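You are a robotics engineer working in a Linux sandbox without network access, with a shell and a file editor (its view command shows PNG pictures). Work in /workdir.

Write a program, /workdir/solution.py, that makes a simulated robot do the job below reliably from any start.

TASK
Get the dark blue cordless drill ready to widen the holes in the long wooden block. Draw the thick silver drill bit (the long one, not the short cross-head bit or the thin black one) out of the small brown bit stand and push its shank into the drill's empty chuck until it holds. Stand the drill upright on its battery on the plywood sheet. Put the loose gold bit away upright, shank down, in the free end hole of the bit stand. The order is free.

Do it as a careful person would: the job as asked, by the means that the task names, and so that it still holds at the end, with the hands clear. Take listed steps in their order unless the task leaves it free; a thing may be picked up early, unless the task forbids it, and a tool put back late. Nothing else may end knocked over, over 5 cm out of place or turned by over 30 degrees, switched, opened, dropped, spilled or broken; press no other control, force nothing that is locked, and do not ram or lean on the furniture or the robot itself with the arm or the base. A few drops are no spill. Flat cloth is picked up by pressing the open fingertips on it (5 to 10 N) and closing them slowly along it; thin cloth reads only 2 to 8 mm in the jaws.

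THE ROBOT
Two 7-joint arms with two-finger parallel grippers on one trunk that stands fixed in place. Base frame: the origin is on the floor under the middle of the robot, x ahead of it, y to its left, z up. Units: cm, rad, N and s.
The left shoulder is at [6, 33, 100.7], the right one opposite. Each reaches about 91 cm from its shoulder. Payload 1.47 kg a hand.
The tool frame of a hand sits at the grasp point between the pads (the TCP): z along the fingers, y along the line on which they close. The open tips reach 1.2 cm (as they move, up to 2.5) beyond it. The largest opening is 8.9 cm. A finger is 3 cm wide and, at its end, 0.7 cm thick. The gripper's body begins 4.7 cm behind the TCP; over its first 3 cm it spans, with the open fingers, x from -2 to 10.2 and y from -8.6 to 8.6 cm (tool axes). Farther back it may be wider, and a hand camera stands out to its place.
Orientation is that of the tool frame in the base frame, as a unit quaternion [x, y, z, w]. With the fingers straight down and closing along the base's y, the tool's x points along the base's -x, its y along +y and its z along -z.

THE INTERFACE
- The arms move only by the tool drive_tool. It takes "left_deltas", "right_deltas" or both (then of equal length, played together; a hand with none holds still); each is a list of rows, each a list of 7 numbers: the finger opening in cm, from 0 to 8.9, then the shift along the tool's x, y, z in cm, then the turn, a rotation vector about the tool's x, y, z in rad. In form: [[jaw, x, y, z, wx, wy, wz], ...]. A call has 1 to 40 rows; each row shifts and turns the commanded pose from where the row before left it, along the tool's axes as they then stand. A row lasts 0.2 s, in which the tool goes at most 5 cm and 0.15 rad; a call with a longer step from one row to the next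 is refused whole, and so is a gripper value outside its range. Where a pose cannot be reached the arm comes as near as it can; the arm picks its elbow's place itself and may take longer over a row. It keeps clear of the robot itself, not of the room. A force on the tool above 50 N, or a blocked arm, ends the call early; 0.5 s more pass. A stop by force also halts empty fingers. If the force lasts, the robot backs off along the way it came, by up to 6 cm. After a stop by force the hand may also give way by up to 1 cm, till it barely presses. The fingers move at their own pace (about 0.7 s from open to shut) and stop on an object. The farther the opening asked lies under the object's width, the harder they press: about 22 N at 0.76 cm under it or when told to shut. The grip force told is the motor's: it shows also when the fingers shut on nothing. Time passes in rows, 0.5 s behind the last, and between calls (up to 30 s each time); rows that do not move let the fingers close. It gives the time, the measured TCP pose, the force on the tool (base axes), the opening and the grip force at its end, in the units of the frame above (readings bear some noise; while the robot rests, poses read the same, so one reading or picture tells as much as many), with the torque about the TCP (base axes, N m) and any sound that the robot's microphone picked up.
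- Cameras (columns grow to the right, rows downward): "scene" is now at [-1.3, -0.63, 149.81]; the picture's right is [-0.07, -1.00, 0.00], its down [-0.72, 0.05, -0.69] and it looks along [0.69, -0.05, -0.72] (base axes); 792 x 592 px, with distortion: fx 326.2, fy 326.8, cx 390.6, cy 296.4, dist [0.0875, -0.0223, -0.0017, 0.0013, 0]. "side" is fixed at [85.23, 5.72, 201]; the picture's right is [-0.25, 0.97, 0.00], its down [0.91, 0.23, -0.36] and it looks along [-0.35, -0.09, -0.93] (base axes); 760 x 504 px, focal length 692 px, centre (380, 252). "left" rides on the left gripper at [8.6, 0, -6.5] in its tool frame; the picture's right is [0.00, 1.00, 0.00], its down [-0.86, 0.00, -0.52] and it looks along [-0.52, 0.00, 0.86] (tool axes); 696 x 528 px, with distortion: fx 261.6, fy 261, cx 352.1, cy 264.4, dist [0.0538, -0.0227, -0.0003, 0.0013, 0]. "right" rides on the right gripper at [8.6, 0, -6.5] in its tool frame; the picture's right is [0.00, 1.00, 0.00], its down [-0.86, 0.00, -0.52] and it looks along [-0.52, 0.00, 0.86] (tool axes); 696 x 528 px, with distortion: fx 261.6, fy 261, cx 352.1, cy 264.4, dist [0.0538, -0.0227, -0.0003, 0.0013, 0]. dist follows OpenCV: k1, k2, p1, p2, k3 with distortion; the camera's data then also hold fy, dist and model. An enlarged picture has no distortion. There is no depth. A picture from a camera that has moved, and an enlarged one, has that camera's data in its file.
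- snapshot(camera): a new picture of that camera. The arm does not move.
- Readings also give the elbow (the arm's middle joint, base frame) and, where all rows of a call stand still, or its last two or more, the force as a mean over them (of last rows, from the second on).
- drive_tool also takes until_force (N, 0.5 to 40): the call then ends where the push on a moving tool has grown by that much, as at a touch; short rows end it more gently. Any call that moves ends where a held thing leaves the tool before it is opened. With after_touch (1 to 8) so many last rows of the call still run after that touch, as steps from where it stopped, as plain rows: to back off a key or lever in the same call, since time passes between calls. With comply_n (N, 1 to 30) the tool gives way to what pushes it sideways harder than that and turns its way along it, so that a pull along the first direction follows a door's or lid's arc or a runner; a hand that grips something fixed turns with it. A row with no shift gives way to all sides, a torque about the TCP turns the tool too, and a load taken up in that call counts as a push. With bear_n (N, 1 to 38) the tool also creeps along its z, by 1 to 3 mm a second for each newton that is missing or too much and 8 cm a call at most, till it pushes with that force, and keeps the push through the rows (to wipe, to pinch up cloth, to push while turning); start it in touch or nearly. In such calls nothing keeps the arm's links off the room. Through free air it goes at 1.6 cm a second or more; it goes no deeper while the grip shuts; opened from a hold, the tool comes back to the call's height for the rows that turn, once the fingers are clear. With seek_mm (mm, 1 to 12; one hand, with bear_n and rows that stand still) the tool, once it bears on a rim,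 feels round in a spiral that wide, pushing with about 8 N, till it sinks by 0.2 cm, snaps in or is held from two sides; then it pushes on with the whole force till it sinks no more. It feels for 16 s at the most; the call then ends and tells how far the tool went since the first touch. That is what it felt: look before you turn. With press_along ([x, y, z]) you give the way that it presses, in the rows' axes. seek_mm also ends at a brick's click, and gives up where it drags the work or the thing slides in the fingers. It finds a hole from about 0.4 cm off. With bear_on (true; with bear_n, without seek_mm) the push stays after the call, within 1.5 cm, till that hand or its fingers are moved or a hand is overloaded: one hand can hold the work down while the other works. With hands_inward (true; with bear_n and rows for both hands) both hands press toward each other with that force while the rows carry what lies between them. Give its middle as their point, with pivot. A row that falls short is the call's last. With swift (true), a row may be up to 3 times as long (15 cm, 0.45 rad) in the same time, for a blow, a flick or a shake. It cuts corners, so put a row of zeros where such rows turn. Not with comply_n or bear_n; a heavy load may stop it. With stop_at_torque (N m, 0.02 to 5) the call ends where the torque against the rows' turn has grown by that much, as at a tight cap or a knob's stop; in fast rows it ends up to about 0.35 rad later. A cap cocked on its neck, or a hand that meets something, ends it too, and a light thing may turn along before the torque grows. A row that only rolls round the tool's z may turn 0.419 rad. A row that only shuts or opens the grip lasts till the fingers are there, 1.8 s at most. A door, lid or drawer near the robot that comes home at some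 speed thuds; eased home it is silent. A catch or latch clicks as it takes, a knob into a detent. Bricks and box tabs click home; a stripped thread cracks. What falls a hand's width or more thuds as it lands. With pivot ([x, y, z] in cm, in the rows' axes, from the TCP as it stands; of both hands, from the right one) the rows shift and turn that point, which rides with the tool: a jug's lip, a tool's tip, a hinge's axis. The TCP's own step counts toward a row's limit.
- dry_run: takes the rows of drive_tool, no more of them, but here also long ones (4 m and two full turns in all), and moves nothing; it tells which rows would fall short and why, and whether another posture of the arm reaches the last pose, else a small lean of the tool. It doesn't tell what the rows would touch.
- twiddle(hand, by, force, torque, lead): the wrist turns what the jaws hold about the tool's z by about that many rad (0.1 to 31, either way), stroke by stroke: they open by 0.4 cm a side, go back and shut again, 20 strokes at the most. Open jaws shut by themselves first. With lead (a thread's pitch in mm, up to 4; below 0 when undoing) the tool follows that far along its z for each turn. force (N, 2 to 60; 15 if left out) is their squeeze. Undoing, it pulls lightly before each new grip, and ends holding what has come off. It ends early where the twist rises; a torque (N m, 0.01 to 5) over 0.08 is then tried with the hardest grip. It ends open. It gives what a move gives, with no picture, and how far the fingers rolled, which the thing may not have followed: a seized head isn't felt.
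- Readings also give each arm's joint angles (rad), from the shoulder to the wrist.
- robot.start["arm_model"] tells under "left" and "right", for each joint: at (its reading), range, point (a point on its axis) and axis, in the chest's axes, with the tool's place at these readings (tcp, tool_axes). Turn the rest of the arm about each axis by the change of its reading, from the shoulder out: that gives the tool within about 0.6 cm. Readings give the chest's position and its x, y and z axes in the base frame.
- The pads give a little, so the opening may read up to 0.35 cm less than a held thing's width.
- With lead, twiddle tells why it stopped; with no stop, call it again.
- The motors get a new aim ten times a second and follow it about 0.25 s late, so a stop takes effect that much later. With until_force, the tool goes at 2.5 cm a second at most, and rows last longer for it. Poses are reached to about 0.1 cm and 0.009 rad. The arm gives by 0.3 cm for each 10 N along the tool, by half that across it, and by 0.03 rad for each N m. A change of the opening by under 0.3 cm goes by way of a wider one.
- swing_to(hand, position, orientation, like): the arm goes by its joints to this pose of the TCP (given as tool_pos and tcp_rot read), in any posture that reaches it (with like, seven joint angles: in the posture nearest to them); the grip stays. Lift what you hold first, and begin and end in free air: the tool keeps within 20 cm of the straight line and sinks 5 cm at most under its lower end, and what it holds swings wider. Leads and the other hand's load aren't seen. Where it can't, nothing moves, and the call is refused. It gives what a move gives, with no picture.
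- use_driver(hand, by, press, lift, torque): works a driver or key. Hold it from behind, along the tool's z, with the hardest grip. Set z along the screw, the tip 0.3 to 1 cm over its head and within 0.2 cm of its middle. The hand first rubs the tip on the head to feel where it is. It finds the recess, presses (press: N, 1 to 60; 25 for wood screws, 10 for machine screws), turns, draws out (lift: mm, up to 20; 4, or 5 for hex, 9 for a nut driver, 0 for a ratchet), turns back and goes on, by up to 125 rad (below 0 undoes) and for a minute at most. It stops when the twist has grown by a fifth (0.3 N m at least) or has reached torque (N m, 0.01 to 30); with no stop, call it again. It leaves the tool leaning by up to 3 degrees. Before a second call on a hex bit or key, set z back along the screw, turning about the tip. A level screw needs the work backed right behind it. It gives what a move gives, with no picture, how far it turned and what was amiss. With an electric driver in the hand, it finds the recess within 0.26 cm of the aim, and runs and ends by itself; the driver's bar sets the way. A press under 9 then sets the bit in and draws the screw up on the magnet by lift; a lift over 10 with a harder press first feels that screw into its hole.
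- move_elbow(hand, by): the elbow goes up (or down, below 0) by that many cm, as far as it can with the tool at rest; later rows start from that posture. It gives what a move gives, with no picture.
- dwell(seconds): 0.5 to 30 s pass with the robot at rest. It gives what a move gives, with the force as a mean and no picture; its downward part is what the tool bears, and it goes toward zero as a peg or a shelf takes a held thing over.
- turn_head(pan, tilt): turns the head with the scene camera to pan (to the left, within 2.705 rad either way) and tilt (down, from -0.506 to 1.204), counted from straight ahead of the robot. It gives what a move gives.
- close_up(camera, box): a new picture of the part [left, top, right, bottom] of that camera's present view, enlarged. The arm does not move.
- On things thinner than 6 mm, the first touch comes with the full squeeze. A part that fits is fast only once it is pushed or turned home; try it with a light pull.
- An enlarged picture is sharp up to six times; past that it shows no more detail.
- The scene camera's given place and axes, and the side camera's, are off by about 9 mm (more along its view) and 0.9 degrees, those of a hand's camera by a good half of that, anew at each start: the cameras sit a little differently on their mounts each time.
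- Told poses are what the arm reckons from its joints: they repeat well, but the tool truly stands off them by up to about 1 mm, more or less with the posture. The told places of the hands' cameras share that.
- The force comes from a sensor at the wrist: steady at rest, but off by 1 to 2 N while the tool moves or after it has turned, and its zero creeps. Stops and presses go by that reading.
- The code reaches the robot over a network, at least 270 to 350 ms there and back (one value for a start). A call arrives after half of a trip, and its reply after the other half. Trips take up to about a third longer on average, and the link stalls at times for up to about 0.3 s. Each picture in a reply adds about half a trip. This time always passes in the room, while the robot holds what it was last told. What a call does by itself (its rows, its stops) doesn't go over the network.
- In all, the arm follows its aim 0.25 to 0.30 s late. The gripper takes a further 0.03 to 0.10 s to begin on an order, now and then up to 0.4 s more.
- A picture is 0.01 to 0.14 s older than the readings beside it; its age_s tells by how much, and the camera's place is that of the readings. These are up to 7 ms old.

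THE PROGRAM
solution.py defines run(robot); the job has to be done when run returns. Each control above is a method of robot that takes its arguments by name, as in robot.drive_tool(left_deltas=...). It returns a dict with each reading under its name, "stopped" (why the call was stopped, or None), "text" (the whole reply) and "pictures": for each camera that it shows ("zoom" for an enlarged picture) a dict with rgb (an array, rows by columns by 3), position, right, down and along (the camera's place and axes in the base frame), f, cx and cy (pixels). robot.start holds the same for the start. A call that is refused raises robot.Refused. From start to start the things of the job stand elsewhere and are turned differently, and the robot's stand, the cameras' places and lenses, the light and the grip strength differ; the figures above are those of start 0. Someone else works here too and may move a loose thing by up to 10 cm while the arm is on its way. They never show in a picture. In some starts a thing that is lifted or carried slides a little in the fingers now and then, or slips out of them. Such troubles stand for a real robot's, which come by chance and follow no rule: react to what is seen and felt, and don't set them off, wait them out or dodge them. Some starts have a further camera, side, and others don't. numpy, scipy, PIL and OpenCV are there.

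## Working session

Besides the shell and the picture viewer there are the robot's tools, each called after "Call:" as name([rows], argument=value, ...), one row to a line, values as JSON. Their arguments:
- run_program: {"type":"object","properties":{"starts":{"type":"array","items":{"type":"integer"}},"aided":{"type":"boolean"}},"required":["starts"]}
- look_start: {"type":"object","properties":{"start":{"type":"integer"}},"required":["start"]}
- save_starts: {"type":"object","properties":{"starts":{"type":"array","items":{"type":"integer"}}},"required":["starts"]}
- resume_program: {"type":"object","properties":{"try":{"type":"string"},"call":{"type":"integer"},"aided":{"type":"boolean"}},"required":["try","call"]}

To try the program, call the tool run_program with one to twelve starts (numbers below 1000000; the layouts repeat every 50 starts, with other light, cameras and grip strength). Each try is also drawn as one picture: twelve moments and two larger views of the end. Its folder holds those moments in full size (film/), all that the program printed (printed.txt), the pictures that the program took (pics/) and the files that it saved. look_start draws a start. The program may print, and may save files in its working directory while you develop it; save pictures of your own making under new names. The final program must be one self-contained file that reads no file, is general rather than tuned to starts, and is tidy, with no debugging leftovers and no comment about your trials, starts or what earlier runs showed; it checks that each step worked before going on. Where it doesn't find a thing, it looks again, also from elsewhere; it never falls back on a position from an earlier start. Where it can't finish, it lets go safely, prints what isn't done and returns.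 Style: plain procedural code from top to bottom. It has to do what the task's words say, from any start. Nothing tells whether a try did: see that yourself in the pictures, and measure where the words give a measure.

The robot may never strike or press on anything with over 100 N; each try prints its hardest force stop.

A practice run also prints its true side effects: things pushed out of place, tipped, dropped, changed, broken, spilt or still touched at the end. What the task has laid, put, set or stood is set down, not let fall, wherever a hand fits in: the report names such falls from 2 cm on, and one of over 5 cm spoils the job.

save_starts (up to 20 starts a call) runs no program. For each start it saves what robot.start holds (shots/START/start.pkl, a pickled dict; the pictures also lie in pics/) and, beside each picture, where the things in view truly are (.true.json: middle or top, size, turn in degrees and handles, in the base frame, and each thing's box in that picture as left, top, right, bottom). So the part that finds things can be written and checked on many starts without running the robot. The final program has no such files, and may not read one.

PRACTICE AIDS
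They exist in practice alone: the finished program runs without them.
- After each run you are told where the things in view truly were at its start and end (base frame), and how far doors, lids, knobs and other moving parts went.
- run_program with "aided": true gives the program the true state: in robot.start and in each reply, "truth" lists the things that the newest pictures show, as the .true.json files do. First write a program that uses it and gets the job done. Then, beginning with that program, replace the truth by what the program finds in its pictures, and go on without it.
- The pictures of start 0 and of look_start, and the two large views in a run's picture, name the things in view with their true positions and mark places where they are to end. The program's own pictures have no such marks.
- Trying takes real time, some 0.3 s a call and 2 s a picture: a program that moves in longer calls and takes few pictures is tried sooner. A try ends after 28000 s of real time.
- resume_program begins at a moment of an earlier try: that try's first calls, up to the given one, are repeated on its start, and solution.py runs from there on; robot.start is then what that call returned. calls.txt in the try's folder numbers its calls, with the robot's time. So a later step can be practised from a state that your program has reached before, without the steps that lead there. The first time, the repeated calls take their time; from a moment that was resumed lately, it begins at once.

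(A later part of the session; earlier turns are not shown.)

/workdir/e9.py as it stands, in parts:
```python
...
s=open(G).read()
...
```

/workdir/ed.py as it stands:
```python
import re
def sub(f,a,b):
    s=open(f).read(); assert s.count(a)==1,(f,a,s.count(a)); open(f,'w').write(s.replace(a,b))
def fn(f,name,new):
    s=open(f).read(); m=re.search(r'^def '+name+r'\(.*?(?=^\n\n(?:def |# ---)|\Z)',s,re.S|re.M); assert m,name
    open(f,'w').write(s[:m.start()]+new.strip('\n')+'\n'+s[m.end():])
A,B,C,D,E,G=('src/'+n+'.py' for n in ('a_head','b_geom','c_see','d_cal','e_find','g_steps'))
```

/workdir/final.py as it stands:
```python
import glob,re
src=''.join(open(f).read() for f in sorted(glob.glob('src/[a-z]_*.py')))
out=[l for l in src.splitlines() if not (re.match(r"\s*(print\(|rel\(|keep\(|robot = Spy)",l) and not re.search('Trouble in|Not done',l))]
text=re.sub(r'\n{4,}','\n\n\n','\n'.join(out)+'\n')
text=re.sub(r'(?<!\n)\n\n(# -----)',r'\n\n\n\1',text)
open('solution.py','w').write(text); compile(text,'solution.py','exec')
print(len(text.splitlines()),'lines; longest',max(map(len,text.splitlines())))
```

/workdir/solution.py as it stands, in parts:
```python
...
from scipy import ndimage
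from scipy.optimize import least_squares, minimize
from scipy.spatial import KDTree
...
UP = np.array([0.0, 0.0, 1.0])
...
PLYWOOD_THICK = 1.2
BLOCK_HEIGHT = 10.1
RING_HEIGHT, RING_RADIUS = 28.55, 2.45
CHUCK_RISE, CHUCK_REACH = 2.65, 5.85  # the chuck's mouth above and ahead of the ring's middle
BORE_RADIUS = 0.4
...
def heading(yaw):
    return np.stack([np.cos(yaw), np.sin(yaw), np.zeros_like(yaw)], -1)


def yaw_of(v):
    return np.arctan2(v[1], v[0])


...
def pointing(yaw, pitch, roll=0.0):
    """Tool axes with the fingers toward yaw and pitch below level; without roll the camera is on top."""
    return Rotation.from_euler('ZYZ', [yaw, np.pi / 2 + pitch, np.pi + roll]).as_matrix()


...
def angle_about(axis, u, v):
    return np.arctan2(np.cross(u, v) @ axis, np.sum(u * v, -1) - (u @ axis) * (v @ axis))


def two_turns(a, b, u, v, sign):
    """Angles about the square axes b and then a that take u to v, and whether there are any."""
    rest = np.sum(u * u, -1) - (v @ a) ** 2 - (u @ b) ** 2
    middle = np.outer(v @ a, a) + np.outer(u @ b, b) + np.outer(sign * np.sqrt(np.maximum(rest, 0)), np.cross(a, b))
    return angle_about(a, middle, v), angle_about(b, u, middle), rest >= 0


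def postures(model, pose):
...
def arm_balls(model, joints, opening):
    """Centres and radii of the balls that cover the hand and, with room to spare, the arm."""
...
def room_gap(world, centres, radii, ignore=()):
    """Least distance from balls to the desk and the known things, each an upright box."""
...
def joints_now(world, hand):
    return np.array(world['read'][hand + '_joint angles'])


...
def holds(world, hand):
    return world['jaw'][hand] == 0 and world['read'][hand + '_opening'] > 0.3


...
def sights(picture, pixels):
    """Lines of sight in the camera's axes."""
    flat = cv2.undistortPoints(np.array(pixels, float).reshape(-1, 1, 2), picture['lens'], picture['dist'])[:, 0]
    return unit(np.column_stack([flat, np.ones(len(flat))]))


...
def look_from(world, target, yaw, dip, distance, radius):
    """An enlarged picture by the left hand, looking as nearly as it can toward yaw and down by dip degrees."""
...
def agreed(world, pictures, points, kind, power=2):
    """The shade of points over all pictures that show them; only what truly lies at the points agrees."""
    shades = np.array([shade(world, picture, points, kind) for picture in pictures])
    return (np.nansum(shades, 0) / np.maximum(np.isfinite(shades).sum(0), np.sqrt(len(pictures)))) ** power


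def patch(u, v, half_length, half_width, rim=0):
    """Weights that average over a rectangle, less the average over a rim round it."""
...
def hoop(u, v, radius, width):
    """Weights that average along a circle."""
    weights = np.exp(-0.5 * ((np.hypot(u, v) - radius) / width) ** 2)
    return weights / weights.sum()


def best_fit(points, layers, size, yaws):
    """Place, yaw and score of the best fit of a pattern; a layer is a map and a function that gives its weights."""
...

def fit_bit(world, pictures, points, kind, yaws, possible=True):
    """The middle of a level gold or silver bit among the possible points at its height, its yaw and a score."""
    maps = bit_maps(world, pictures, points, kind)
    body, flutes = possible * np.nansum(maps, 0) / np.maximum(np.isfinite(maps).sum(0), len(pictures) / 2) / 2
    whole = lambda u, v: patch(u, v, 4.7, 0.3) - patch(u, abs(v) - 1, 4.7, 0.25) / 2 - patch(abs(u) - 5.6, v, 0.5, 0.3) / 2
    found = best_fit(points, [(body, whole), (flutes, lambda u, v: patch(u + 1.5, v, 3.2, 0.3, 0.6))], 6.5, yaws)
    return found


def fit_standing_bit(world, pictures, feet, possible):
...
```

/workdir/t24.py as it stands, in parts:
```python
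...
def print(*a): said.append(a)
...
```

```bash
cd /workdir && sed -n 800,1090p solution.py
```

```text
            reach(world, 'left', [(0, [eye_pose(aim, *angles, 58)], None)], WIDE)
        except Trouble:
            continue
        rest(world, 'left', 1)
        pictures.append(snap(world, 'left'))
    del world['boxes']['unseen']
    return pictures + [snap(world, 'scene')]


def search(world, name, near, find, *details):
    """Find a thing in wide views of the place where it was last, or else in views from all round."""
    found = find(world, [look_from(world, near, yaw, dip, 40, 40) for yaw, dip in ((-1.6, 55), (-0.8, 80), (0, 55))], *details)
    found = found or find(world, look_around(world), *details)
    if found is None:
        raise Trouble(f'the {name} is not in sight')
    return found


def survey(world):
    """Calibrate the cameras on pictures of the desk, and find the larger things in them."""
    world['boxes'] = {'unseen': (np.array([78, 0, 110]), np.array([40, 90]), 0.0)}
    world['read'] = world['robot'].turn_head(pan=0.05, tilt=0.85)
    park(world, 'right')
    pictures = look_around(world)
    if len(pictures) < 6:
        raise Trouble('too few views of the desk could be taken')
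    calibrate(world, pictures)
    world['grey'] = {'left': desk_tint(world, pictures[:-1]), 'scene': desk_tint(world, pictures[-1:])}
    find_fixtures(world, pictures)
    drill, stand = find_drill(world, pictures), find_stand(world, pictures)
    if drill is None or stand is None:
        raise Trouble('the drill or the bit stand is not in sight')
    note_drill(world, *drill)
    note_stand(world, *stand)


def locate_drill(world):
    note_drill(world, *world['drill'], doubt=10)
    note_drill(world, *search(world, 'upright drill', world['drill'][0] - 5 * UP, find_drill))


def locate_chuck(world):
    """The mouth of the chuck and the direction into it."""
    ring, yaw = world['drill']
    near = ring + CHUCK_RISE * UP + CHUCK_REACH * heading(yaw)
    pictures = [look_from(world, (near + ring) / 2, yaw + np.pi + side, dip, 21, 5.5) for side, dip in ((0, 45), (0, 17), (-0.6, 30))]
    mouth = locate_hole(pictures, sheet_of_points(near, (2.5, 2), 0.015, heading(yaw + np.pi / 2), -UP), BORE_RADIUS)
    ring = find_ring(world, pictures, ring, 2.5)
    if mouth is None or ring is None:
        raise Trouble("the chuck's mouth is not in sight")
    note_drill(world, ring, yaw_of(mouth - ring))
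    return mouth, -heading(yaw_of(mouth - ring))


def view_stand(world):
    """Pictures of the stand from the side and from above."""
    middle, yaw = world['stand']
    across = min(yaw + np.pi / 2, yaw - np.pi / 2, key=lambda angle: heading(angle) @ ([6, 45, 0] - middle))
    return [look_from(world, middle + 2 * UP, across + side, dip, 28, 9) for side, dip in ((0, 50), (np.pi, 80))]


def locate_stand(world):
    """Measure the stand afresh; for the gold and the silver bit give their slot, its opening and whether they stand in it."""
    note_stand(world, *search(world, 'bit stand', world['stand'][0], find_stand))
    pictures = view_stand(world)
    middle, yaw = world['stand']
    found = fit_stand(world, pictures, sheet_of_points(middle, (11, 11), 0.07), yaw + np.radians(np.arange(-8, 8.1, 0.7)))
    if found is None or np.linalg.norm(found[0] - middle) > 1.5:
        raise Trouble('the bit stand has moved')
    readings = [(angle, read_stand(world, pictures, found[0], angle)) for angle in (found[1], found[1] + np.pi)]
    (yaw, looks), order = max(itertools.product(readings, world['orders']), key=lambda pair: pair[0][1][list(pair[1][:3])].trace())
    world['orders'] = [order]
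    heights = np.full(4, BIT_LENGTH - HOLE_DEPTH)
    heights[order[2]] *= 0.7
    slots = {}
    for kind, slot in (('gold', order[0]), ('silver', order[3])):
        near = found[0] + SLOTS[slot] * heading(yaw)
        filled = looks[slot, 0] < 0.6 and (kind == 'silver' or gold_stands_in(world, pictures[0], near, yaw))
        hole = locate_hole(pictures, sheet_of_points(near, (1.2, 1.2), 0.015), HOLE_RADIUS)
        slots[kind] = (slot, near if hole is None else hole, filled)
        heights[slot] *= filled
    note_stand(world, found[0], yaw, heights)
    return slots


# ---------------------------------------------------------------- the drill

def on_plywood(world):
    return np.linalg.norm(world['spots'][:, :2] - world['drill'][0][:2], axis=1).min() < 7


def ease_off(world, hand):
    """Give way to what presses on the opened fingers, until nothing does."""
    for _ in range(10):
        rest(world, hand, 3)
        push = np.array(world['read'].get(hand + '_mean force', force_now(world, hand)))
        if np.linalg.norm(push) < 0.8:
            return
        shift_by(world, hand, 0.7 * unit(push), 0.3)


def grip_drill(world, hand, path):
    """Close in on the drill as long as it is seen in its place and nothing is touched; tell whether it is gripped."""
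    ring = world['drill'][0]
    set_jaw(world, hand, WIDE)
    for place, tool in path[1:]:
        seen = find_ring(world, [snap(world, 'left', ring, 10)], ring, 0.8)
        if seen is None or glide(world, hand, [(place + seen - ring, tool)], 0.5, until_force=4):
            break
    else:
        if 5 < set_jaw(world, hand, 0) < 6.4:
            return True
        set_jaw(world, hand, WIDE)
    place, tool = pose_now(world, hand)
    glide(world, hand, [(np.r_[path[0][0][:2], place[2]], tool), path[0]], 1)
    return False


def carry_options(world):
    """Ways to take the drill by its body just under the chuck, lift it over the block and set it on the plywood."""
    (ring, yaw), spots = world['drill'], world['spots']
    options = []
    for ahead, slant, pitch, facing in itertools.product((57, 53), (95, 105, 115), (0.21, 0.35), (165, 175, 185, 195)):
        spot = spots[np.linalg.norm(spots[:, :2] - (ahead, spots[:, 1].max() - 2), axis=1).argmin()]
        tool, last = pointing(yaw + np.radians(slant), pitch), pointing(np.radians(facing + slant), pitch)
        grip, end = ring - 1.05 * UP + 0.3 * tool[:, 2], spot + (RING_HEIGHT - 1.05) * UP
        path = [(grip - back * tool[:, 2] + rise * UP, tool) for back, rise in ((8, 10), (8, 0), (4, 0), (0, 0), (0, 15))]
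        path += [(end - back * heading(yaw_of(last[:, 2])) + rise * UP, last) for back, rise in ((0, 14), (0, 2.5), (0, -2), (8, -2))]
        options.append((0.003 * (facing - 165) ** 2 + 0.2 * (slant - 95) + 10 * (pitch - 0.21) + 0.3 * (57 - ahead), path, slant))
    return options


def carry_drill(world):
    """Lift the drill over to the plywood, lower it till it stands and let go without brushing it."""
    ring = world['drill'][0]
    note_drill(world, *world['drill'], doubt=10)
    path, slant = reach(world, 'left', carry_options(world), WIDE, ['drill'])
    if not grip_drill(world, 'left', path[:4]):
        return
    for pose, step in zip(path[4:7], (2, 1, 2)):
        if glide(world, 'left', [pose], step, eased=True):
            rest(world, 'left', 5)
            break
    if holds(world, 'left'):
        shift_by(world, 'left', (path[-1][0][2] - pose_now(world, 'left')[0][2]) * UP, 0.2, until_force=6)
        shift_by(world, 'left', -0.4 * UP, 0.15)
        for opening, drop in ((6.8, 1.3), (WIDE, 0)):
            set_jaw(world, 'left', opening)
            shift_by(world, 'left', -drop * UP, 0.3)
            ease_off(world, 'left')
    set_jaw(world, 'left', WIDE)
    place, tool = pose_now(world, 'left')
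    note_drill(world, np.r_[place[:2], ring[2] + PLYWOOD_THICK], yaw_of(tool[:, 2]) - np.radians(slant))
    shift_by(world, 'left', -8 * heading(yaw_of(tool[:, 2])))
    shift_by(world, 'left', (path[4][0][2] - place[2]) * UP)


def stand_drill(world):
    """Carry the drill onto the plywood and see it standing there."""
    if not on_plywood(world):
        carry_drill(world)
    locate_drill(world)
    if not on_plywood(world):
        raise Trouble('the drill is not on the plywood yet')


def steady_drill(world):
    """Take hold of the standing drill with the right hand and swivel its chuck toward the left hand."""
    ring, yaw = world['drill']
    pivot = ring + 1.5 * heading(yaw)
    options = []
    for facing, slant in itertools.product(np.radians([140, 150, 160]), np.radians([90, 105, 120])):
        yaws = yaw + np.linspace(0, wrap(facing - yaw), 4)
        arc = [(pivot - 1.5 * heading(angle) - 2.75 * UP, pointing(angle - slant, 0.21)) for angle in yaws]
        grip, tool = arc[0]
        options.append((5 * facing + 15 * slant, [(grip - back * tool[:, 2], tool) for back in (10, 4)] + arc, facing))
    look_from(world, ring, -0.9, 55, 38, 10)
    path, facing = reach(world, 'right', options, WIDE, ['drill'])
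    if not grip_drill(world, 'right', path[:3]):
        park(world, 'right')
        locate_drill(world)
        raise Trouble('the right hand did not get hold of the drill')
    glide(world, 'right', path[3:], 1, 0.05)
    note_drill(world, pivot - 1.5 * heading(facing), facing)


def release_drill(world):
    set_jaw(world, 'right', WIDE)
    shift_by(world, 'right', -10 * pose_now(world, 'right')[1][:, 2])
    park(world, 'right')


# ---------------------------------------------------------------- the bits

def lift_bit(world, kind, foot, slot):
    """Grip an upright bit by its flutes and lift it: the silver one from above, the gold one more from the side."""
    height, best_pitch, thinnest = (7, np.pi / 2, 0.62) if kind == 'silver' else (6.3, np.pi / 6, 0.45)
    options = []
    for spin, pitch in itertools.product(np.radians(np.arange(0, 360, 30)), best_pitch + np.radians([0, 15, -15, 30, -30, 45, -45])):
        tool = pointing(world['stand'][1] + spin, pitch)
        grip = foot + height * UP - 0.7 * tool[:, 2]
        options.append((10 * abs(pitch - best_pitch) + 3 * abs(np.sin(spin)), [(grip + rise * UP, tool) for rise in (14, 6, 0)], None))
    path, _ = reach(world, 'left', options, 2.4, [slot])
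    set_jaw(world, 'left', 2.4)
    glide(world, 'left', path[1:2])
    clear = not stand_has_moved(world, snap(world, 'left')) and not glide(world, 'left', path[2:], 0.4, until_force=4)
    if clear and not stand_has_moved(world, snap(world, 'left')):
        if not thinnest < set_jaw(world, 'left', 0) < 1:
            set_jaw(world, 'left', 2.4)
            world['decoys'].append(foot)
        place, tool = pose_now(world, 'left')
        world['held'] = ((foot - place) @ tool * [1, 0, 1], -UP @ path[2][1])
        shift_by(world, 'left', 4 * UP, 0.5)
    glide(world, 'left', path[:1], 2)
    if not holds(world, 'left'):
        raise Trouble(f'the {kind} bit did not come up with the fingers')


def lay_bit_down(world):
    """Lay the held bit on a bare spot with room all round it, as flat as the hand allows."""
    end, way = world['held']
    room = room_gap(world, world['bare'][:, None] + 9 * UP, np.zeros(1))
    spot = world['bare'][np.argmax(5 * np.minimum(room, 12) - np.linalg.norm(world['bare'][:, :2] - (55, 25), axis=1))]
    options = []
    for yaw, pitch in itertools.product(np.radians(np.arange(0, 360, 30)), np.radians(np.arange(20, 161, 5))):
        tool = pointing(yaw, pitch)
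        ends = np.array([end, end - BIT_LENGTH * way]) @ tool.T
        down = spot - np.r_[ends[:, :2].mean(0), ends[:, 2].min() - 0.35]
        options.append((20 * abs(tool[2] @ way), [(down + rise * UP, tool) for rise in (11, 5, -0.5)], None))
    path, _ = reach(world, 'left', options, PINCH)
    glide(world, 'left', path[1:2], 0.5, until_force=4)
    glide(world, 'left', path[2:], 0.15, until_force=3)
    set_jaw(world, 'left', PINCH)
    glide(world, 'left', path[:1], 2)


def drag_bit(world):
    """Slide the pinched bit toward the open desk, turning its shank toward the robot, and let go; give where it then lies."""
    (place, tool), (end, way) = pose_now(world, 'left'), world['held']
    balls = np.vstack([hand_balls(0.6), np.column_stack([np.linspace(end, end - BIT_LENGTH * way, 9), np.full(9, 0.3)])])
    first, askew = (place + 0.4 * UP, tool), wrap(2.7 - yaw_of(tool @ way))
    options = []
    for yaw, part in itertools.product(np.radians(np.arange(0, 360, 15)), (0, 0.25, 0.5, 1)):
        last = (first[0] + 7 * heading(yaw), turn(UP, part * askew) @ tool)
        gaps = [room_gap(world, at + balls[:, :3] @ axes.T, balls[:, 3]) for at, axes in between(first, last, 0.7, 0.1)]
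        middle = last[0] + last[1] @ (end - BIT_LENGTH / 2 * way)
        cramped = 4 * np.mean(np.maximum(5 - np.array(gaps), 0)) + 20 * max(0.5 - min(gaps), 0)
        options.append((cramped + 0.5 * KDTree(world['bare']).query(middle)[0] + 3 * abs(askew) * (1 - part), [first, last], None))
    path = choose_path(world, 'left', options, 0.6, from_here=True)[1] or min(options, key=lambda option: option[0])[1]
    glide(world, 'left', path, 0.4, 0.08, until_force=4)
    shift_by(world, 'left', -11 * UP, 0.12, until_force=3)
    set_jaw(world, 'left', PINCH)
    shift_by(world, 'left', 11 * UP)
    return pose_now(world, 'left')[0] - 13 * UP


def raise_bit(world):
    """Stand the pinched bit up about its shank's end, so that it cannot fall far, and lift it; tell whether there is room."""
    (place, tool), end = pose_now(world, 'left'), world['held'][0]
    foot = place + tool @ end + 0.4 * UP
    options = []
    for yaw, rise in itertools.product(np.radians(np.arange(-150, -65, 10)), (0.5, 2, 4, 7, 11)):
        upright = pointing(yaw, 0)
        ends = [(foot, tool)] + between((foot, tool), (foot + rise * UP, upright), 3, 0.35) + [(foot + 12 * UP, upright)]
        options.append((rise + abs(yaw + 1.5), [(point - axes @ end, axes) for point, axes in ends], None))
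    path = choose_path(world, 'left', options, 0.8, from_here=True)[1]
    if path and glide(world, 'left', path, 1.5, 0.12):
        shift_by(world, 'left', 8 * UP)
    return path is not None


def pinch_bit(world, kind, near, yaw):
    """Pinch a lying bit with the fingertips flat on the surface; tell whether that could be done by its flutes."""
    picture = look_from(world, near, yaw_of(near - [6, 33, 0]), 85, 25, 8)
    points, yaws = sheet_of_points(near, (8, 8), 0.06), yaw + np.radians(np.r_[-6:7:1.5, 174:187:1.5])
    middle, yaw, score = fit_bit(world, [picture], points, kind, yaws)
    way = toward_shank(picture, middle, yaw)
    if score < 0.45 or way is None:
        world['decoys'] += [near, middle]
        raise Trouble(f'the {kind} bit is not where it seemed to be')
    options = []
    for back, roll in itertools.product((2.5, 3.3, 1.6, 5, 0, -1, -2, -3, -4, -5), (np.pi, 0)):
        tool, grip = pointing(yaw_of(way), np.pi / 2, roll), middle - back * way + (FINGER_END - 0.3) * UP
        ready = 1 < back < 4 and roll > 0 and way[1] > -0.2  # a shank that points to the right would flip the wrist
        cost = abs(back - 2.5) if ready else 0.2 * abs(back) + 4 / (1 + world['failures'])
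        options.append((cost, [(grip + 13 * UP + 4 * way, tool)] + [(grip + rise * UP, tool) for rise in (11, 1, 0)], ready))
    path, ready = reach(world, 'left', options, PINCH)
    set_jaw(world, 'left', PINCH)
    seen, _, score = fit_bit(world, [snap(world, 'left', middle, 8)], points, kind, yaws)
    aside = seen - middle - (seen - middle) @ way * way
    if score < 0.3 or np.linalg.norm(aside) > 0.6:
```

```bash
cd /workdir && sed -n 1090,1310p solution.py
```

```text
    if score < 0.3 or np.linalg.norm(aside) > 0.6:
        raise Trouble(f'the {kind} bit has moved')
    path = [(place + aside, tool) for place, tool in path]
    if not glide(world, 'left', path[1:3], 0.5, until_force=4):
        shift_by(world, 'left', -2.6 * UP, 0.1, until_force=3)
        shift_by(world, 'left', -0.25 * UP, 0.1)
        set_jaw(world, 'left', 0)
        place, tool = pose_now(world, 'left')
        along = np.array([np.sign(way @ tool[:, 0]), 0, 0])
        world['held'] = (((middle - place) @ way + BIT_LENGTH / 2) * along + (FINGER_END - 0.3) * UP, along)
    if not holds(world, 'left'):
        glide(world, 'left', path[1:2], 2)
        raise Trouble(f'the fingers missed the {kind} bit')
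    return ready


def pick_up_bit(world, kind, near):
    """Take a loose bit up by its flutes; one that lies askew or too near other things is first slid into the open."""
    for _ in range(4):
        near, yaw = search(world, f'{kind} bit', near, find_loose_bit, kind)
        if yaw is None:
            lift_bit(world, kind, near, 0)
            break
        if pinch_bit(world, kind, near, yaw) and raise_bit(world):
            break
        near = drag_bit(world)
    if not holds(world, 'left'):
        raise Trouble(f'the {kind} bit did not come up with the fingers')


def carry_bit(world, options, ignore):
    """Bring the held bit to the beginning of the best of these paths, on a straight line if the arm can; give that path."""
    here, end = pose_now(world, 'left'), world['held'][0]
    straight = []
    for own, path, _ in options:
        ends = np.array([place + tool @ end for place, tool in between(here, path[0], 1, 0.1)])
        if room_gap(world, ends, np.ones(len(ends))) > 0:
            straight.append((own + np.linalg.norm(turn_between(here[1], path[0][1])), [here] + path, path))
    path = choose_path(world, 'left', straight, 0.8, ignore, from_here=True)[2]
    if path is None:
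        return reach(world, 'left', options, 0.8, ignore)[0]
    if glide(world, 'left', path[:1], 1.5, 0.12):
        raise Trouble('the left arm was stopped on its way')
    return path


def line_up(world, mouth, inward, radius, standoff, ignore=()):
    """Bring the held bit before a hole and let the head measure the two; give the hole's place and the tool's axes."""
    sight = unit(mouth - world['whole']['scene']['place'])
    for _ in range(3):
        end, way = world['held']
        aligned, sideways = Rotation.align_vectors([inward], [way])[0].as_matrix(), np.cross([0, 1, 0], way)
        options = []
        for roll, lean in itertools.product(np.radians(np.arange(0, 360, 12)), (0, 0.05, -0.05)):
            tool = turn(inward, roll) @ aligned @ turn([0, 1, 0], lean)
            near = mouth - tool @ end - standoff * inward
            path = [(near + 1.5 * tool @ sideways, tool), (near, tool), (near + (standoff + HOLE_DEPTH) * inward, tool)]
            options.append((10 * max(0.6 - abs(tool[:, 1] @ sight), 0) + 40 * abs(lean), path, None))
        path = carry_bit(world, options, ignore)
        pictures, poses = [], []
        for pose in path[:2]:
            glide(world, 'left', [pose], 1)
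            snap(world, 'left')
            pictures.append(snap(world, 'scene', mouth - 0.7 * standoff * inward, standoff + 2))
            poses.append(pose_now(world, 'left'))
        if not holds(world, 'left'):
            raise Trouble('the bit has slipped out')
        world['held'] = find_held_bit(pictures, poses, end, way) or (end, way)
        slip = angle_about(np.array([0, 1, 0]), way, world['held'][1])
        if abs(slip) < 0.06:
            break
    tool = path[0][1]
    seen = find_hole(pictures[-1], sheet_of_points(mouth, (1, 1), 0.015, unit(np.cross(tool[:, 1], inward)), tool[:, 1]), radius)
    if seen is not None and world['held'][0] is not end:
        mouth = seen + (mouth - seen) @ tool[:, 1] / (sight @ tool[:, 1]) * sight
    return mouth, tool, pictures[-1]


def depth_in(world, mouth, inward):
    place, tool = pose_now(world, 'left')
    return (place + tool @ world['held'][0] - mouth) @ inward


def feel_for_hole(world, mouth, inward, tool):
    """Try light touches, each at the likeliest place left, till the shank slides in; tell whether it did."""
    end = world['held'][0]
    spots = sheet_of_points(mouth, (0.6, 0.6), 0.02, unit(np.cross(tool[:, 1], inward)), tool[:, 1])
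    chance = np.exp(-np.linalg.norm(spots - mouth, axis=-1) / 0.12)
    glide(world, 'left', [(mouth - inward - tool @ end, tool)], 0.4, until_force=4)
    for _ in range(20 + 10 * min(world['failures'], 3)):
        aim = spots.reshape(-1, 3)[ndimage.gaussian_filter(chance, 2.5).argmax()] - tool @ end
        back = (pose_now(world, 'left')[0] - 0.25 * inward, tool)
        before = (aim + (depth_in(world, mouth, inward) - 0.25) * inward, tool)
        glide(world, 'left', [back, before, (aim + 1.1 * inward, tool)], 0.06, until_force=3)
        place, actual = pose_now(world, 'left')
        if not holds(world, 'left') or depth_in(world, mouth, inward) > 0.7:
            return holds(world, 'left')
        missed = np.linalg.norm(np.cross(spots - place - actual @ end, inward), axis=-1)
        chance *= 1 - 0.9 * np.exp(-(missed / 0.085) ** 4)
    return False


def push_home(world, mouth, inward):
    """Push the bit into the chuck, harder if need be, till it stands a light pull; tell whether it does."""
    for force in (14, 22, 30):
        shift_by(world, 'left', (3.8 - depth_in(world, mouth, inward)) * inward, 0.1, until_force=force)
        home = 'snap' in world['read'].get('heard', '') or depth_in(world, mouth, inward) > 2.1
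        rest(world, 'left')
        if home and shift_by(world, 'left', -max(depth_in(world, mouth, inward) - 1.3, 1) * inward, 0.05, until_force=5):
            return holds(world, 'left')
    return False


def seat_bit(world, hole):
    """Lower the held bit into a hole of the stand and let go of it on the bottom; tell whether that was done."""
    hole, tool, picture = line_up(world, hole, -UP, HOLE_RADIUS, 9)
    seated = False
    if not stand_has_moved(world, picture) and feel_for_hole(world, hole, -UP, tool):
        for force in (3, 4, 6):
            deeper = (HOLE_DEPTH + 0.8 - depth_in(world, hole, -UP)) * tool @ world['held'][1]
            seated = shift_by(world, 'left', deeper, 0.06, until_force=force) and depth_in(world, hole, -UP) > 1.5
            if seated:
                break
    if seated or not holds(world, 'left'):
        set_jaw(world, 'left', PINCH)
        shift_by(world, 'left', -1.5 * tool[:, 2], 0.5)
    shift_by(world, 'left', 10 * UP, 1)
    return seated


def stow_bit(world, kind, near):
    """See to it that a bit stands shank down in its slot of the stand, picking it up if it is loose; give the slot."""
    slot, hole, filled = locate_stand(world)[kind]
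    if filled and kind == 'silver':
        return slot
    pick_up_bit(world, kind, near)
    seated = seat_bit(world, hole) or (holds(world, 'left') and seat_bit(world, hole))
    if holds(world, 'left'):
        lay_bit_down(world)
    if not seated or not locate_stand(world)[kind][2]:
        raise Trouble(f'the {kind} bit is not in its hole')
    return slot


def fit_silver_bit(world):
    """Push the silver bit into the chuck while the right hand steadies the drill."""
    if not holds(world, 'right'):
        if not on_plywood(world):
            stand_drill(world)
        steady_drill(world)
    mouth, inward = locate_chuck(world)
    if not holds(world, 'left'):
        slot = stow_bit(world, 'silver', np.r_[(mouth + world['stand'][0])[:2] / 2, world['desk']])
        middle, yaw = world['stand']
        lift_bit(world, 'silver', middle + SLOTS[slot] * heading(yaw) - HOLE_DEPTH * UP, slot)
    mouth, tool, _ = line_up(world, mouth, inward, BORE_RADIUS, 5, ['drill'])
    world['fitted'] = feel_for_hole(world, mouth, inward, tool) and push_home(world, mouth, inward)
    if world['fitted']:
        set_jaw(world, 'left', 3)
    shift_by(world, 'left', -8 * inward, 1)
    note_drill(world, *world['drill'])
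    if not world['fitted']:
        raise Trouble('the silver bit did not go into the chuck')


def put_gold_bit_away(world):
    free_hands(world)
    stow_bit(world, 'gold', world['stand'][0])


# ---------------------------------------------------------------- the job

def free_hands(world):
    """Leave whatever the hands still hold standing or lying safely."""
    if holds(world, 'right'):
        release_drill(world)
    if holds(world, 'left'):
        lay_bit_down(world)


def withdraw(world):
    free_hands(world)
    park(world, 'left')


def attempt(world, step, name, tries=12):
    """Repeat a step till it works; tell whether it did."""
    for failures in range(tries):
        world['failures'] = failures
        try:
            if world['jaw']['left'] == 0 and not holds(world, 'left'):
                set_jaw(world, 'left', PINCH)
            step(world)
            return True
        except (Trouble, world['robot'].Refused) as trouble:
            print(f'Trouble in {name}: {trouble}')
    print(f'Not done: {name}')
    return False


def run(robot):
    world = new_world(robot)
    if not attempt(world, survey, 'finding the things on the desk', 3):
        print('Not done: standing the drill on the plywood, fitting the silver bit and putting the gold bit away')
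        return
    if attempt(world, stand_drill, 'standing the drill on the plywood', 5):
        attempt(world, fit_silver_bit, 'fitting the silver bit')
        attempt(world, free_hands, 'letting go of the drill', 3)
        attempt(world, stand_drill, 'leaving the drill upright on the plywood', 3)
    else:
        print('Not done: fitting the silver bit')
    attempt(world, put_gold_bit_away, 'putting the gold bit away')
    attempt(world, withdraw, 'moving the hands clear', 3)
```

```bash
cd /workdir && cp -r src src_old5 && grep -n "print(\|rel(\|keep(\|Spy" src/[a-z]_*.py | cut -c1-170; grep -n -A3 "found = best_fit" src/e_find.py; python3 -c "import pyflakes" ; awk 'length>130 {print FILENAME": "FNR": "$0}' src/[a-z]_*.py
```

```text
src/e_find.py:81:    print('block', top, np.degrees(yaw), score)
src/e_find.py:88:    print('clamp', top, np.degrees(yaw), score)
src/e_find.py:95:    print('ply', roomy.sum(), points[roomy].min(0), points[roomy].max(0))
src/e_find.py:117:    print('ring', place, score)
src/e_find.py:134:    print('drill', place, np.degrees(yaw), score)
src/e_find.py:143:    print('stand', place, np.degrees(yaw), score)
src/e_find.py:155:    print('stand moved?', np.mean(shade(world, picture, top, 'desk') > 0.5), np.mean(np.isnan(shade(world, picture, top, 'desk'))))
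src/e_find.py:169:    print('slots', np.array(looks).T)
src/e_find.py:176:    print('gold in', np.nan_to_num(shade(world, picture, flutes, 'gold', False)).max(1).mean())
src/e_find.py:188:    print('hole', score.max(), points.reshape(-1, 3)[score.argmax()])
src/e_find.py:200:    print('hole', place, np.linalg.norm(apply(across, place - seen[:, 0]), axis=1))
src/e_find.py:225:    print('bit', found[0], np.degrees(found[1]), found[2])
src/e_find.py:233:    print('standing', feet.reshape(-1, 3)[score.argmax()], score.max())
src/e_find.py:263:    print('ends', np.array(ripples))
src/e_find.py:271:        print('held bit hidden')
src/e_find.py:284:    print('held', place[[0, 2, 1]] - rim * way, np.degrees(yaw), score, sight)
src/g_steps.py:78:    keep('chuck', world, pictures)
src/g_steps.py:98:    keep('stand', world, pictures)
src/g_steps.py:171:    print('carry', slant, path[6][0])
src/g_steps.py:174:    rel(world, 'grip')
src/g_steps.py:179:        rel(world, 'carry')
src/g_steps.py:192:    rel(world, 'free')
src/g_steps.py:241:    print('lift', foot, path[0][1][:, 2])
src/g_steps.py:288:    print('drag', path[1][0] - path[0][0], np.degrees([yaw_of(pose[1] @ way) for pose in path]).round())
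src/g_steps.py:306:    print('raise', path and (round((path[-2][0] + path[-2][1] @ end - foot)[2]), round(np.degrees(yaw_of(path[-1][1][:, 2])))))
src/g_steps.py:315:    keep('lying', world, picture, near, yaw)
src/g_steps.py:329:    print('pinch', ready, (middle - path[-1][0]) @ way)
src/g_steps.py:372:    print('direct', path is not None)
src/g_steps.py:393:        print('line up', path[0][1][:, 2], path[0][1][:, 1] @ sight)
src/g_steps.py:400:        keep('held', world, pictures, poses, mouth, inward)
src/g_steps.py:404:        print('was', end, way)
src/g_steps.py:432:        print('peck', (place + actual @ end - mouth) @ tool, world['read']['left_opening'])
src/g_steps.py:445:        print('push', force, depth_in(world, mouth, inward), home)
src/g_steps.py:460:            print('seated', seated, depth_in(world, hole, -UP))
src/g_steps.py:535:            print(f'Trouble in {name}: {trouble}')
src/g_steps.py:536:    print(f'Not done: {name}')
src/g_steps.py:541:    robot = Spy(robot)
src/g_steps.py:544:        print('Not done: standing the drill on the plywood, fitting the silver bit and putting the gold bit away')
src/g_steps.py:551:        print('Not done: fitting the silver bit')
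224:    found = best_fit(points, [(body, whole), (flutes, lambda u, v: patch(u + 1.5, v, 3.2, 0.3, 0.6))], 6.5, yaws)
225-    print('bit', found[0], np.degrees(found[1]), found[2])
226-    return found
227-
src/b_geom.py: 149:     return np.min([room_gap(world, centres, radii, ignore), apart.min((1, 2)), np.min([neck, head, shoulder], (0, 2)), *refused], 0)
src/b_geom.py: 176:     cost = worst + 2 * np.maximum(2 - gap, 0) ** 2 + 100 * (gap < 0.2) + 0.04 * change.sum(1) + 0.4 * holds(world, hand) * change[:, 4]
src/c_see.py: 7:     balls = [arm_balls(world['model'][hand], joints_now(world, hand), world['read'][hand + '_opening']) for hand in world['model']]
src/c_see.py: 30:     return np.stack([lens[0, 0] * (x * swell + p2 * square) + lens[0, 2], lens[1, 1] * (y * swell + p1 * square) + lens[1, 2]], -1)
src/c_see.py: 73:         offsets, radii = (picture['balls'][:, :3] - picture['place']) @ picture['axes'], np.maximum(picture['balls'][:, 3] + 0.3, 1.2)
src/e_find.py: 65:         score = sum(cv2.filter2D(np.float32(layer), -1, weights(u, v), borderType=cv2.BORDER_CONSTANT) for layer, weights in layers)
src/e_find.py: 78:     holes = (agreed(world, pictures, points, 'dark'), lambda u, v: hoop(abs(u) - 7.6, v, 0, 0.4) - hoop(abs(u) - 7.6, v, 1.8, 0.4))
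src/e_find.py: 94:     roomy = (ndimage.distance_transform_edt(np.pad(sheet, 1))[1:-1, 1:-1] > 23) & (room_gap(world, points[..., None, :] + 7 * UP, np.zeros(1)) > 9.9)
src/e_find.py: 100:     bare = np.vstack([points[ndimage.binary_erosion(agreed(world, pictures, points, 'desk') > 0.4, iterations=9)], world['spots']])
src/e_find.py: 126:         ring = (agreed(world, pictures, points, 'orange', 1), lambda u, v: 2 * (hoop(u, v, RING_RADIUS, 0.25) - hoop(u, v, 4, 0.4)))
src/e_find.py: 155:     print('stand moved?', np.mean(shade(world, picture, top, 'desk') > 0.5), np.mean(np.isnan(shade(world, picture, top, 'desk'))))
src/e_find.py: 281:     shank = lambda u, v: patch(u + 2, v, 2, half) - patch(u + 1.5, abs(v) - half - 0.37, 1.5, 0.33) - patch(u - 0.6, v, 0.6, half) / 3
src/g_steps.py: 77:     pictures = [look_from(world, (near + ring) / 2, yaw + np.pi + side, dip, 21, 5.5) for side, dip in ((0, 45), (0, 17), (-0.6, 30))]
src/g_steps.py: 104:     (yaw, looks), order = max(itertools.product(readings, world['orders']), key=lambda pair: pair[0][1][list(pair[1][:3])].trace())
src/g_steps.py: 161:         path += [(end - back * heading(yaw_of(last[:, 2])) + rise * UP, last) for back, rise in ((0, 14), (0, 2.5), (0, -2), (8, -2))]
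src/g_steps.py: 236:     for spin, pitch in itertools.product(np.radians(np.arange(0, 360, 30)), best_pitch + np.radians([0, 15, -15, 30, -30, 45, -45])):
src/g_steps.py: 239:         options.append((10 * abs(pitch - best_pitch) + 3 * abs(np.sin(spin)), [(grip + rise * UP, tool) for rise in (14, 6, 0)], None))
src/g_steps.py: 286:         options.append((cramped + 0.5 * KDTree(world['bare']).query(middle)[0] + 3 * abs(askew) * (1 - part), [first, last], None))Traceback (most recent call last):
  File "<string>", line 1, in <module>
    import pyflakes
ModuleNotFoundError: No module named 'pyflakes'
```

```bash
cd /workdir && cat > e18.py <<'EOF'
exec(open('ed.py').read())
sub(A,"least_squares, minimize","least_squares")
fn(B,'two_turns','''
def two_turns(a, b, u, v, sign):
    """Angles about the square axes b and then a that take u to v, and whether there are any."""
    spare = np.sum(u * u, -1) - (v @ a) ** 2 - (u @ b) ** 2
    middle = np.outer(v @ a, a) + np.outer(u @ b, b) + np.outer(sign * np.sqrt(np.maximum(spare, 0)), np.cross(a, b))
    return angle_about(a, middle, v), angle_about(b, u, middle), spare >= 0
''')
sub(B,"    return np.min([room_gap(world, centres, radii, ignore), apart.min((1, 2)), np.min([neck, head, shoulder], (0, 2)), *refused], 0)\n",
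"    body = np.min([neck, head, shoulder], (0, 2))\n    return np.min([room_gap(world, centres, radii, ignore), apart.min((1, 2)), body, *refused], 0)\n")
sub(B,"""    cost = worst + 2 * np.maximum(2 - gap, 0) ** 2 + 100 * (gap < 0.2) + 0.04 * change.sum(1) + 0.4 * holds(world, hand) * change[:, 4]
""","""    effort = 0.04 * change.sum(1) + 0.4 * holds(world, hand) * change[:, 4]
    cost = worst + 2 * np.maximum(2 - gap, 0) ** 2 + 100 * (gap < 0.2) + effort
""")
sub(C,"""    balls = [arm_balls(world['model'][hand], joints_now(world, hand), world['read'][hand + '_opening']) for hand in world['model']]
""","""    balls = [arm_balls(model, joints_now(world, hand), world['read'][hand + '_opening'])
             for hand, model in world['model'].items()]
""")
sub(C,"""    return np.stack([lens[0, 0] * (x * swell + p2 * square) + lens[0, 2], lens[1, 1] * (y * swell + p1 * square) + lens[1, 2]], -1)
""","""    return np.stack([x * swell + p2 * square, y * swell + p1 * square], -1) * lens.diagonal()[:2] + lens[:2, 2]
""")
sub(C,"""        offsets, radii = (picture['balls'][:, :3] - picture['place']) @ picture['axes'], np.maximum(picture['balls'][:, 3] + 0.3, 1.2)
        reach = np.sqrt(np.maximum((offsets ** 2).sum(1) - radii ** 2, 0))
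        in_front = (reach > 2) & (reach < np.linalg.norm(points - picture['place'], axis=-1).max())
        hit = ((sights(picture, np.dstack([columns, rows])) @ offsets.T > reach) & in_front).any(1)
""","""        offsets = (picture['balls'][:, :3] - picture['place']) @ picture['axes']
        radii = np.maximum(picture['balls'][:, 3] + 0.3, 1.2)
        grazing = np.sqrt(np.maximum((offsets ** 2).sum(1) - radii ** 2, 0))
        in_front = (grazing > 2) & (grazing < np.linalg.norm(points - picture['place'], axis=-1).max())
        hit = ((sights(picture, np.dstack([columns, rows])) @ offsets.T > grazing) & in_front).any(1)
""")
sub(E,"""        score = sum(cv2.filter2D(np.float32(layer), -1, weights(u, v), borderType=cv2.BORDER_CONSTANT) for layer, weights in layers)
""","""        score = sum(cv2.filter2D(np.float32(layer), -1, weights(u, v), borderType=cv2.BORDER_CONSTANT)
                    for layer, weights in layers)
""")
sub(E,"""    holes = (agreed(world, pictures, points, 'dark'), lambda u, v: hoop(abs(u) - 7.6, v, 0, 0.4) - hoop(abs(u) - 7.6, v, 1.8, 0.4))
""","""    holes = (agreed(world, pictures, points, 'dark'),
             lambda u, v: hoop(abs(u) - BLOCK_HOLE, v, 0, 0.4) - hoop(abs(u) - BLOCK_HOLE, v, 1.8, 0.4))
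""")
sub(A,"BLOCK_HEIGHT = 10.1\n","BLOCK_HEIGHT = 10.1\nBLOCK_HOLE = 7.6                # the block's two holes, from its middle\n")
sub(E,"""    roomy = (ndimage.distance_transform_edt(np.pad(sheet, 1))[1:-1, 1:-1] > 23) & (room_gap(world, points[..., None, :] + 7 * UP, np.zeros(1)) > 9.9)
""","""    inland = ndimage.distance_transform_edt(np.pad(sheet, 1))[1:-1, 1:-1] > 23
    roomy = inland & (room_gap(world, points[..., None, :] + 7 * UP, np.zeros(1)) > 9.9)
""".replace('inland','well_inside'))
sub(E,"""    bare = np.vstack([points[ndimage.binary_erosion(agreed(world, pictures, points, 'desk') > 0.4, iterations=9)], world['spots']])
""","""    open_desk = ndimage.binary_erosion(agreed(world, pictures, points, 'desk') > 0.4, iterations=9)
    bare = np.vstack([points[open_desk], world['spots']])
""")
sub(E,"""        ring = (agreed(world, pictures, points, 'orange', 1), lambda u, v: 2 * (hoop(u, v, RING_RADIUS, 0.25) - hoop(u, v, 4, 0.4)))
""","""        ring = (agreed(world, pictures, points, 'orange', 1),
                lambda u, v: 2 * (hoop(u, v, RING_RADIUS, 0.25) - hoop(u, v, 4, 0.4)))
""")
sub(E,"""    whole = lambda u, v: patch(u, v, 4.7, 0.3) - patch(u, abs(v) - 1, 4.7, 0.25) / 2 - patch(abs(u) - 5.6, v, 0.5, 0.3) / 2
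    found = best_fit(points, [(body, whole), (flutes, lambda u, v: patch(u + 1.5, v, 3.2, 0.3, 0.6))], 6.5, yaws)
    print('bit', found[0], np.degrees(found[1]), found[2])
    return found
""","""    return best_fit(points, [(body, whole_bit), (flutes, lambda u, v: patch(u + 1.5, v, 3.2, 0.3, 0.6))], 6.5, yaws)
""")
sub(E,"def fit_bit(world,","""def whole_bit(u, v):
    \"\"\"Weights for a lying bit with nothing beside it or beyond its ends.\"\"\"
    return patch(u, v, 4.7, 0.3) - patch(u, abs(v) - 1, 4.7, 0.25) / 2 - patch(abs(u) - 5.6, v, 0.5, 0.3) / 2


def shank_end(u, v, half):
    \"\"\"Weights for a shank of this half width that ends at the origin.\"\"\"
    return patch(u + 2, v, 2, half) - patch(u + 1.5, abs(v) - half - 0.37, 1.5, 0.33) - patch(u - 0.6, v, 0.6, half) / 3


def fit_bit(world,""")
sub(E,"""    shank = lambda u, v: patch(u + 2, v, 2, half) - patch(u + 1.5, abs(v) - half - 0.37, 1.5, 0.33) - patch(u - 0.6, v, 0.6, half) / 3
    place, yaw, score = best_fit(flat, [(moving, shank)], 4.4, yaw_of(way[[0, 2]]) + np.radians(np.arange(-45, 46)))
""","""    yaws = yaw_of(way[[0, 2]]) + np.radians(np.arange(-45, 46))
    place, yaw, score = best_fit(flat, [(moving, lambda u, v: shank_end(u, v, half))], 4.4, yaws)
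""")
sub(G,"""    pictures = [look_from(world, (near + ring) / 2, yaw + np.pi + side, dip, 21, 5.5) for side, dip in ((0, 45), (0, 17), (-0.6, 30))]
""","""    pictures = [look_from(world, (near + ring) / 2, yaw + np.pi + side, dip, 21, 5.5)
                for side, dip in ((0, 45), (0, 17), (-0.6, 30))]
""")
sub(G,"""    (yaw, looks), order = max(itertools.product(readings, world['orders']), key=lambda pair: pair[0][1][list(pair[1][:3])].trace())
""","""    guesses = list(itertools.product(readings, world['orders']))  # an order: the free, black, cross-head and silver slots
    (yaw, looks), order = guesses[np.argmax([looks[list(order[:3])].trace() for (_, looks), order in guesses])]
""")
sub(G,"""        path += [(end - back * heading(yaw_of(last[:, 2])) + rise * UP, last) for back, rise in ((0, 14), (0, 2.5), (0, -2), (8, -2))]
""","""        path += [(end - back * heading(yaw_of(last[:, 2])) + rise * UP, last)
                 for back, rise in ((0, 14), (0, 2.5), (0, -2), (8, -2))]
""")
sub(G,"""    options = []
    for spin, pitch in itertools.product(np.radians(np.arange(0, 360, 30)), best_pitch + np.radians([0, 15, -15, 30, -30, 45, -45])):
        tool = pointing(world['stand'][1] + spin, pitch)
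""","""    options = []
    for spin, tilt in itertools.product(np.radians(np.arange(0, 360, 30)), np.radians([0, 15, -15, 30, -30, 45, -45])):
        tool = pointing(world['stand'][1] + spin, pitch + tilt)
""")
sub(G,"10 * abs(pitch - best_pitch) + 3","10 * abs(tilt) + 3")
sub(G,"height, best_pitch, thinnest","height, pitch, thinnest")
sub(G,"""        options.append((cramped + 0.5 * KDTree(world['bare']).query(middle)[0] + 3 * abs(askew) * (1 - part), [first, last], None))
""","""        remote = 0.5 * KDTree(world['bare']).query(middle)[0]
        options.append((cramped + remote + 3 * abs(askew) * (1 - part), [first, last], None))
""")
EOF
python3 e18.py && python3 final.py && cat > lint.py <<'EOF'
import ast,builtins,symtable
src=open('solution.py').read(); t=ast.parse(src)
top={n.name for n in t.body if isinstance(n,(ast.FunctionDef,ast.ClassDef))}
for n in t.body:
    if isinstance(n,ast.Assign):
        top|={x.id for x in ast.walk(n.targets[0]) if isinstance(x,ast.Name)}
    if isinstance(n,(ast.Import,ast.ImportFrom)): top|={(a.asname or a.name) for a in n.names}
used={x.id for x in ast.walk(t) if isinstance(x,ast.Name) and isinstance(x.ctx,ast.Load)}
print('unused top',top-used)
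def walk(s):
    for sym in s.get_symbols():
        if sym.is_global() and sym.get_name() not in top and not hasattr(builtins,sym.get_name()): print('undefined',s.get_name(),sym.get_name())
        if s.get_type()=='function' and sym.is_local() and sym.get_name() in top: print('shadow',s.get_name(),sym.get_name())
    for c in s.get_children(): walk(c)
walk(symtable.symtable(src,'s','exec'))
for f in t.body:
    if isinstance(f,ast.FunctionDef):
        st={x.id for x in ast.walk(f) if isinstance(x,ast.Name) and isinstance(x.ctx,ast.Store)}|{a.arg for a in f.args.args}
        ld={x.id for x in ast.walk(f) if isinstance(x,ast.Name) and isinstance(x.ctx,ast.Load)}
        if st-ld-{'_'}: print('unused local',f.name,st-ld-{'_'})
EOF
python3 lint.py; grep -n "truth\|open(\|import" solution.py
```

```text
1324 lines; longest 130
unused top {'run'}
5:import itertools
7:import cv2
8:import numpy as np
9:from scipy import ndimage
10:from scipy.optimize import least_squares
11:from scipy.spatial import KDTree
12:from scipy.spatial.transform import Rotation
```

Call:
run_program(starts=[103,119], aided=false)

```text
start 103: the program ran to its end; ended at 459 s after 214 calls; force stops 0; side effects: none; picture: runs/042_start103/film.png
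truly, at the start (base frame, cm): drill chuck middle [65.0, 21.1, 106.2], turned to -0.0 degrees (shut 0.0, open 360.0); cordless angle drill middle [65.0, 23.1, 94.4], turned -90.0 degrees; plywood sheet top [62.0, -32.0, 76.2], turned 90.0 degrees; gold drill bit middle [54.7, 10.0, 75.3], turned 90.0 degrees; first bit stand hole top [54.1, 22.0, 76.0], turned 19.0 degrees; bar clamp middle [42.4, -4.5, 68.1], turned 152.0 degrees; wooden block middle [55.7, -14.2, 80.6], turned 90.0 degrees
truly, at the end (base frame, cm): drill chuck middle [52.9, -29.5, 107.4], turned to 1.3 degrees (shut 0.0, open 360.0); cordless angle drill middle [54.4, -30.8, 95.6], turned 140.0 degrees; plywood sheet top [62.0, -32.0, 76.2], turned 90.0 degrees; gold drill bit middle [54.2, 22.0, 80.7], turned 3.0 degrees; first bit stand hole top [54.1, 22.0, 76.0], turned 19.0 degrees; thick silver drill bit middle [49.6, -26.7, 107.4], turned 50.0 degrees; drill direction switch middle [54.7, -31.7, 97.4], slid to 0.5 (shut -0.5, open 0.5); drill trigger middle [54.1, -30.5, 94.1], slid to -0.0 (shut 0.0, open 0.7)
truly, parts that move: drill chuck turns from 0 (shut) to 360 (open) degrees: -0 at the start, -0 to 1.4 on the way, 1.3 at the end; drill direction switch slides from -5 (shut) to 5 (open) mm: 5 at the start, 5 to 5 on the way, 5 at the end; drill trigger slides from 0 (shut) to 7 (open) mm: -0 at the start, -0 to -0 on the way, -0 at the end; louder key slides from 0 (shut) to 2 (open) mm: -0 at the start, -0 to -0 on the way, -0 at the end; sleep key slides from 0 (shut) to 2 (open) mm: -0 at the start, -0 to -0 on the way, -0 at the end; mute key slides from 0 (shut) to 2 (open) mm: -0 at the start, -0 to -0 on the way, -0 at the end; escape key slides from 0 (shut)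 to 4 (open) mm: -0 at the start, -0 to -0 on the way, -0 at the end; zoom key slides from 0 (shut) to 2 (open) mm: -0 at the start, -0 to -0 on the way, -0 at the end

start 119: the program ran to its end; ended at 472 s after 223 calls; force stops 0; side effects: none; picture: runs/042_start119/film.png
truly, at the start (base frame, cm): drill chuck middle [65.0, 26.0, 106.2], turned to -0.0 degrees (shut 0.0, open 360.0); cordless angle drill middle [65.0, 28.1, 94.4], turned -90.0 degrees; plywood sheet top [62.0, -27.0, 76.2], turned 90.0 degrees; gold drill bit middle [54.8, 15.0, 75.3], turned 90.0 degrees; first bit stand hole top [57.8, 22.5, 76.0], turned 9.0 degrees
truly, at the end (base frame, cm): drill chuck middle [53.4, -23.9, 107.4], turned to -5.1 degrees (shut 0.0, open 360.0); cordless angle drill middle [55.0, -25.1, 95.6], turned 142.0 degrees; plywood sheet top [62.0, -27.0, 76.2], turned 90.0 degrees; gold drill bit middle [57.8, 22.5, 80.7], turned 9.0 degrees; first bit stand hole top [57.8, 22.5, 76.0], turned 9.0 degrees; thick silver drill bit middle [50.0, -21.2, 107.4], turned 52.0 degrees; drill direction switch middle [55.3, -26.0, 97.4], slid to 0.5 (shut -0.5, open 0.5); drill trigger middle [54.7, -24.9, 94.1], slid to -0.0 (shut 0.0, open 0.7)
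truly, parts that move: drill chuck turns from 0 (shut) to 360 (open) degrees: -0 at the start, -5.5 to 0.1 on the way, -5.1 at the end; drill direction switch slides from -5 (shut) to 5 (open) mm: 5 at the start, 5 to 5 on the way, 5 at the end; drill trigger slides from 0 (shut) to 7 (open) mm: -0 at the start, -0 to -0 on the way, -0 at the end; sleep key slides from 0 (shut) to 2 (open) mm: -0 at the start, -0 to -0 on the way, -0 at the end; mute key slides from 0 (shut) to 2 (open) mm: -0 at the start, -0 to -0 on the way, -0 at the end; zoom key slides from 0 (shut) to 2 (open) mm: -0 at the start, -0 to -0 on the way, -0 at the end; escape key slides from 0 (shut) to 4 (open) mm: -0 at the start, -0 to -0 on the way, -0 at the end; sliding clamp jaw slides from 0 (shut) to 135 (open) mm: 41.7 at the start, 41.7 to 41.7 on the way, 41.7 at the end
```

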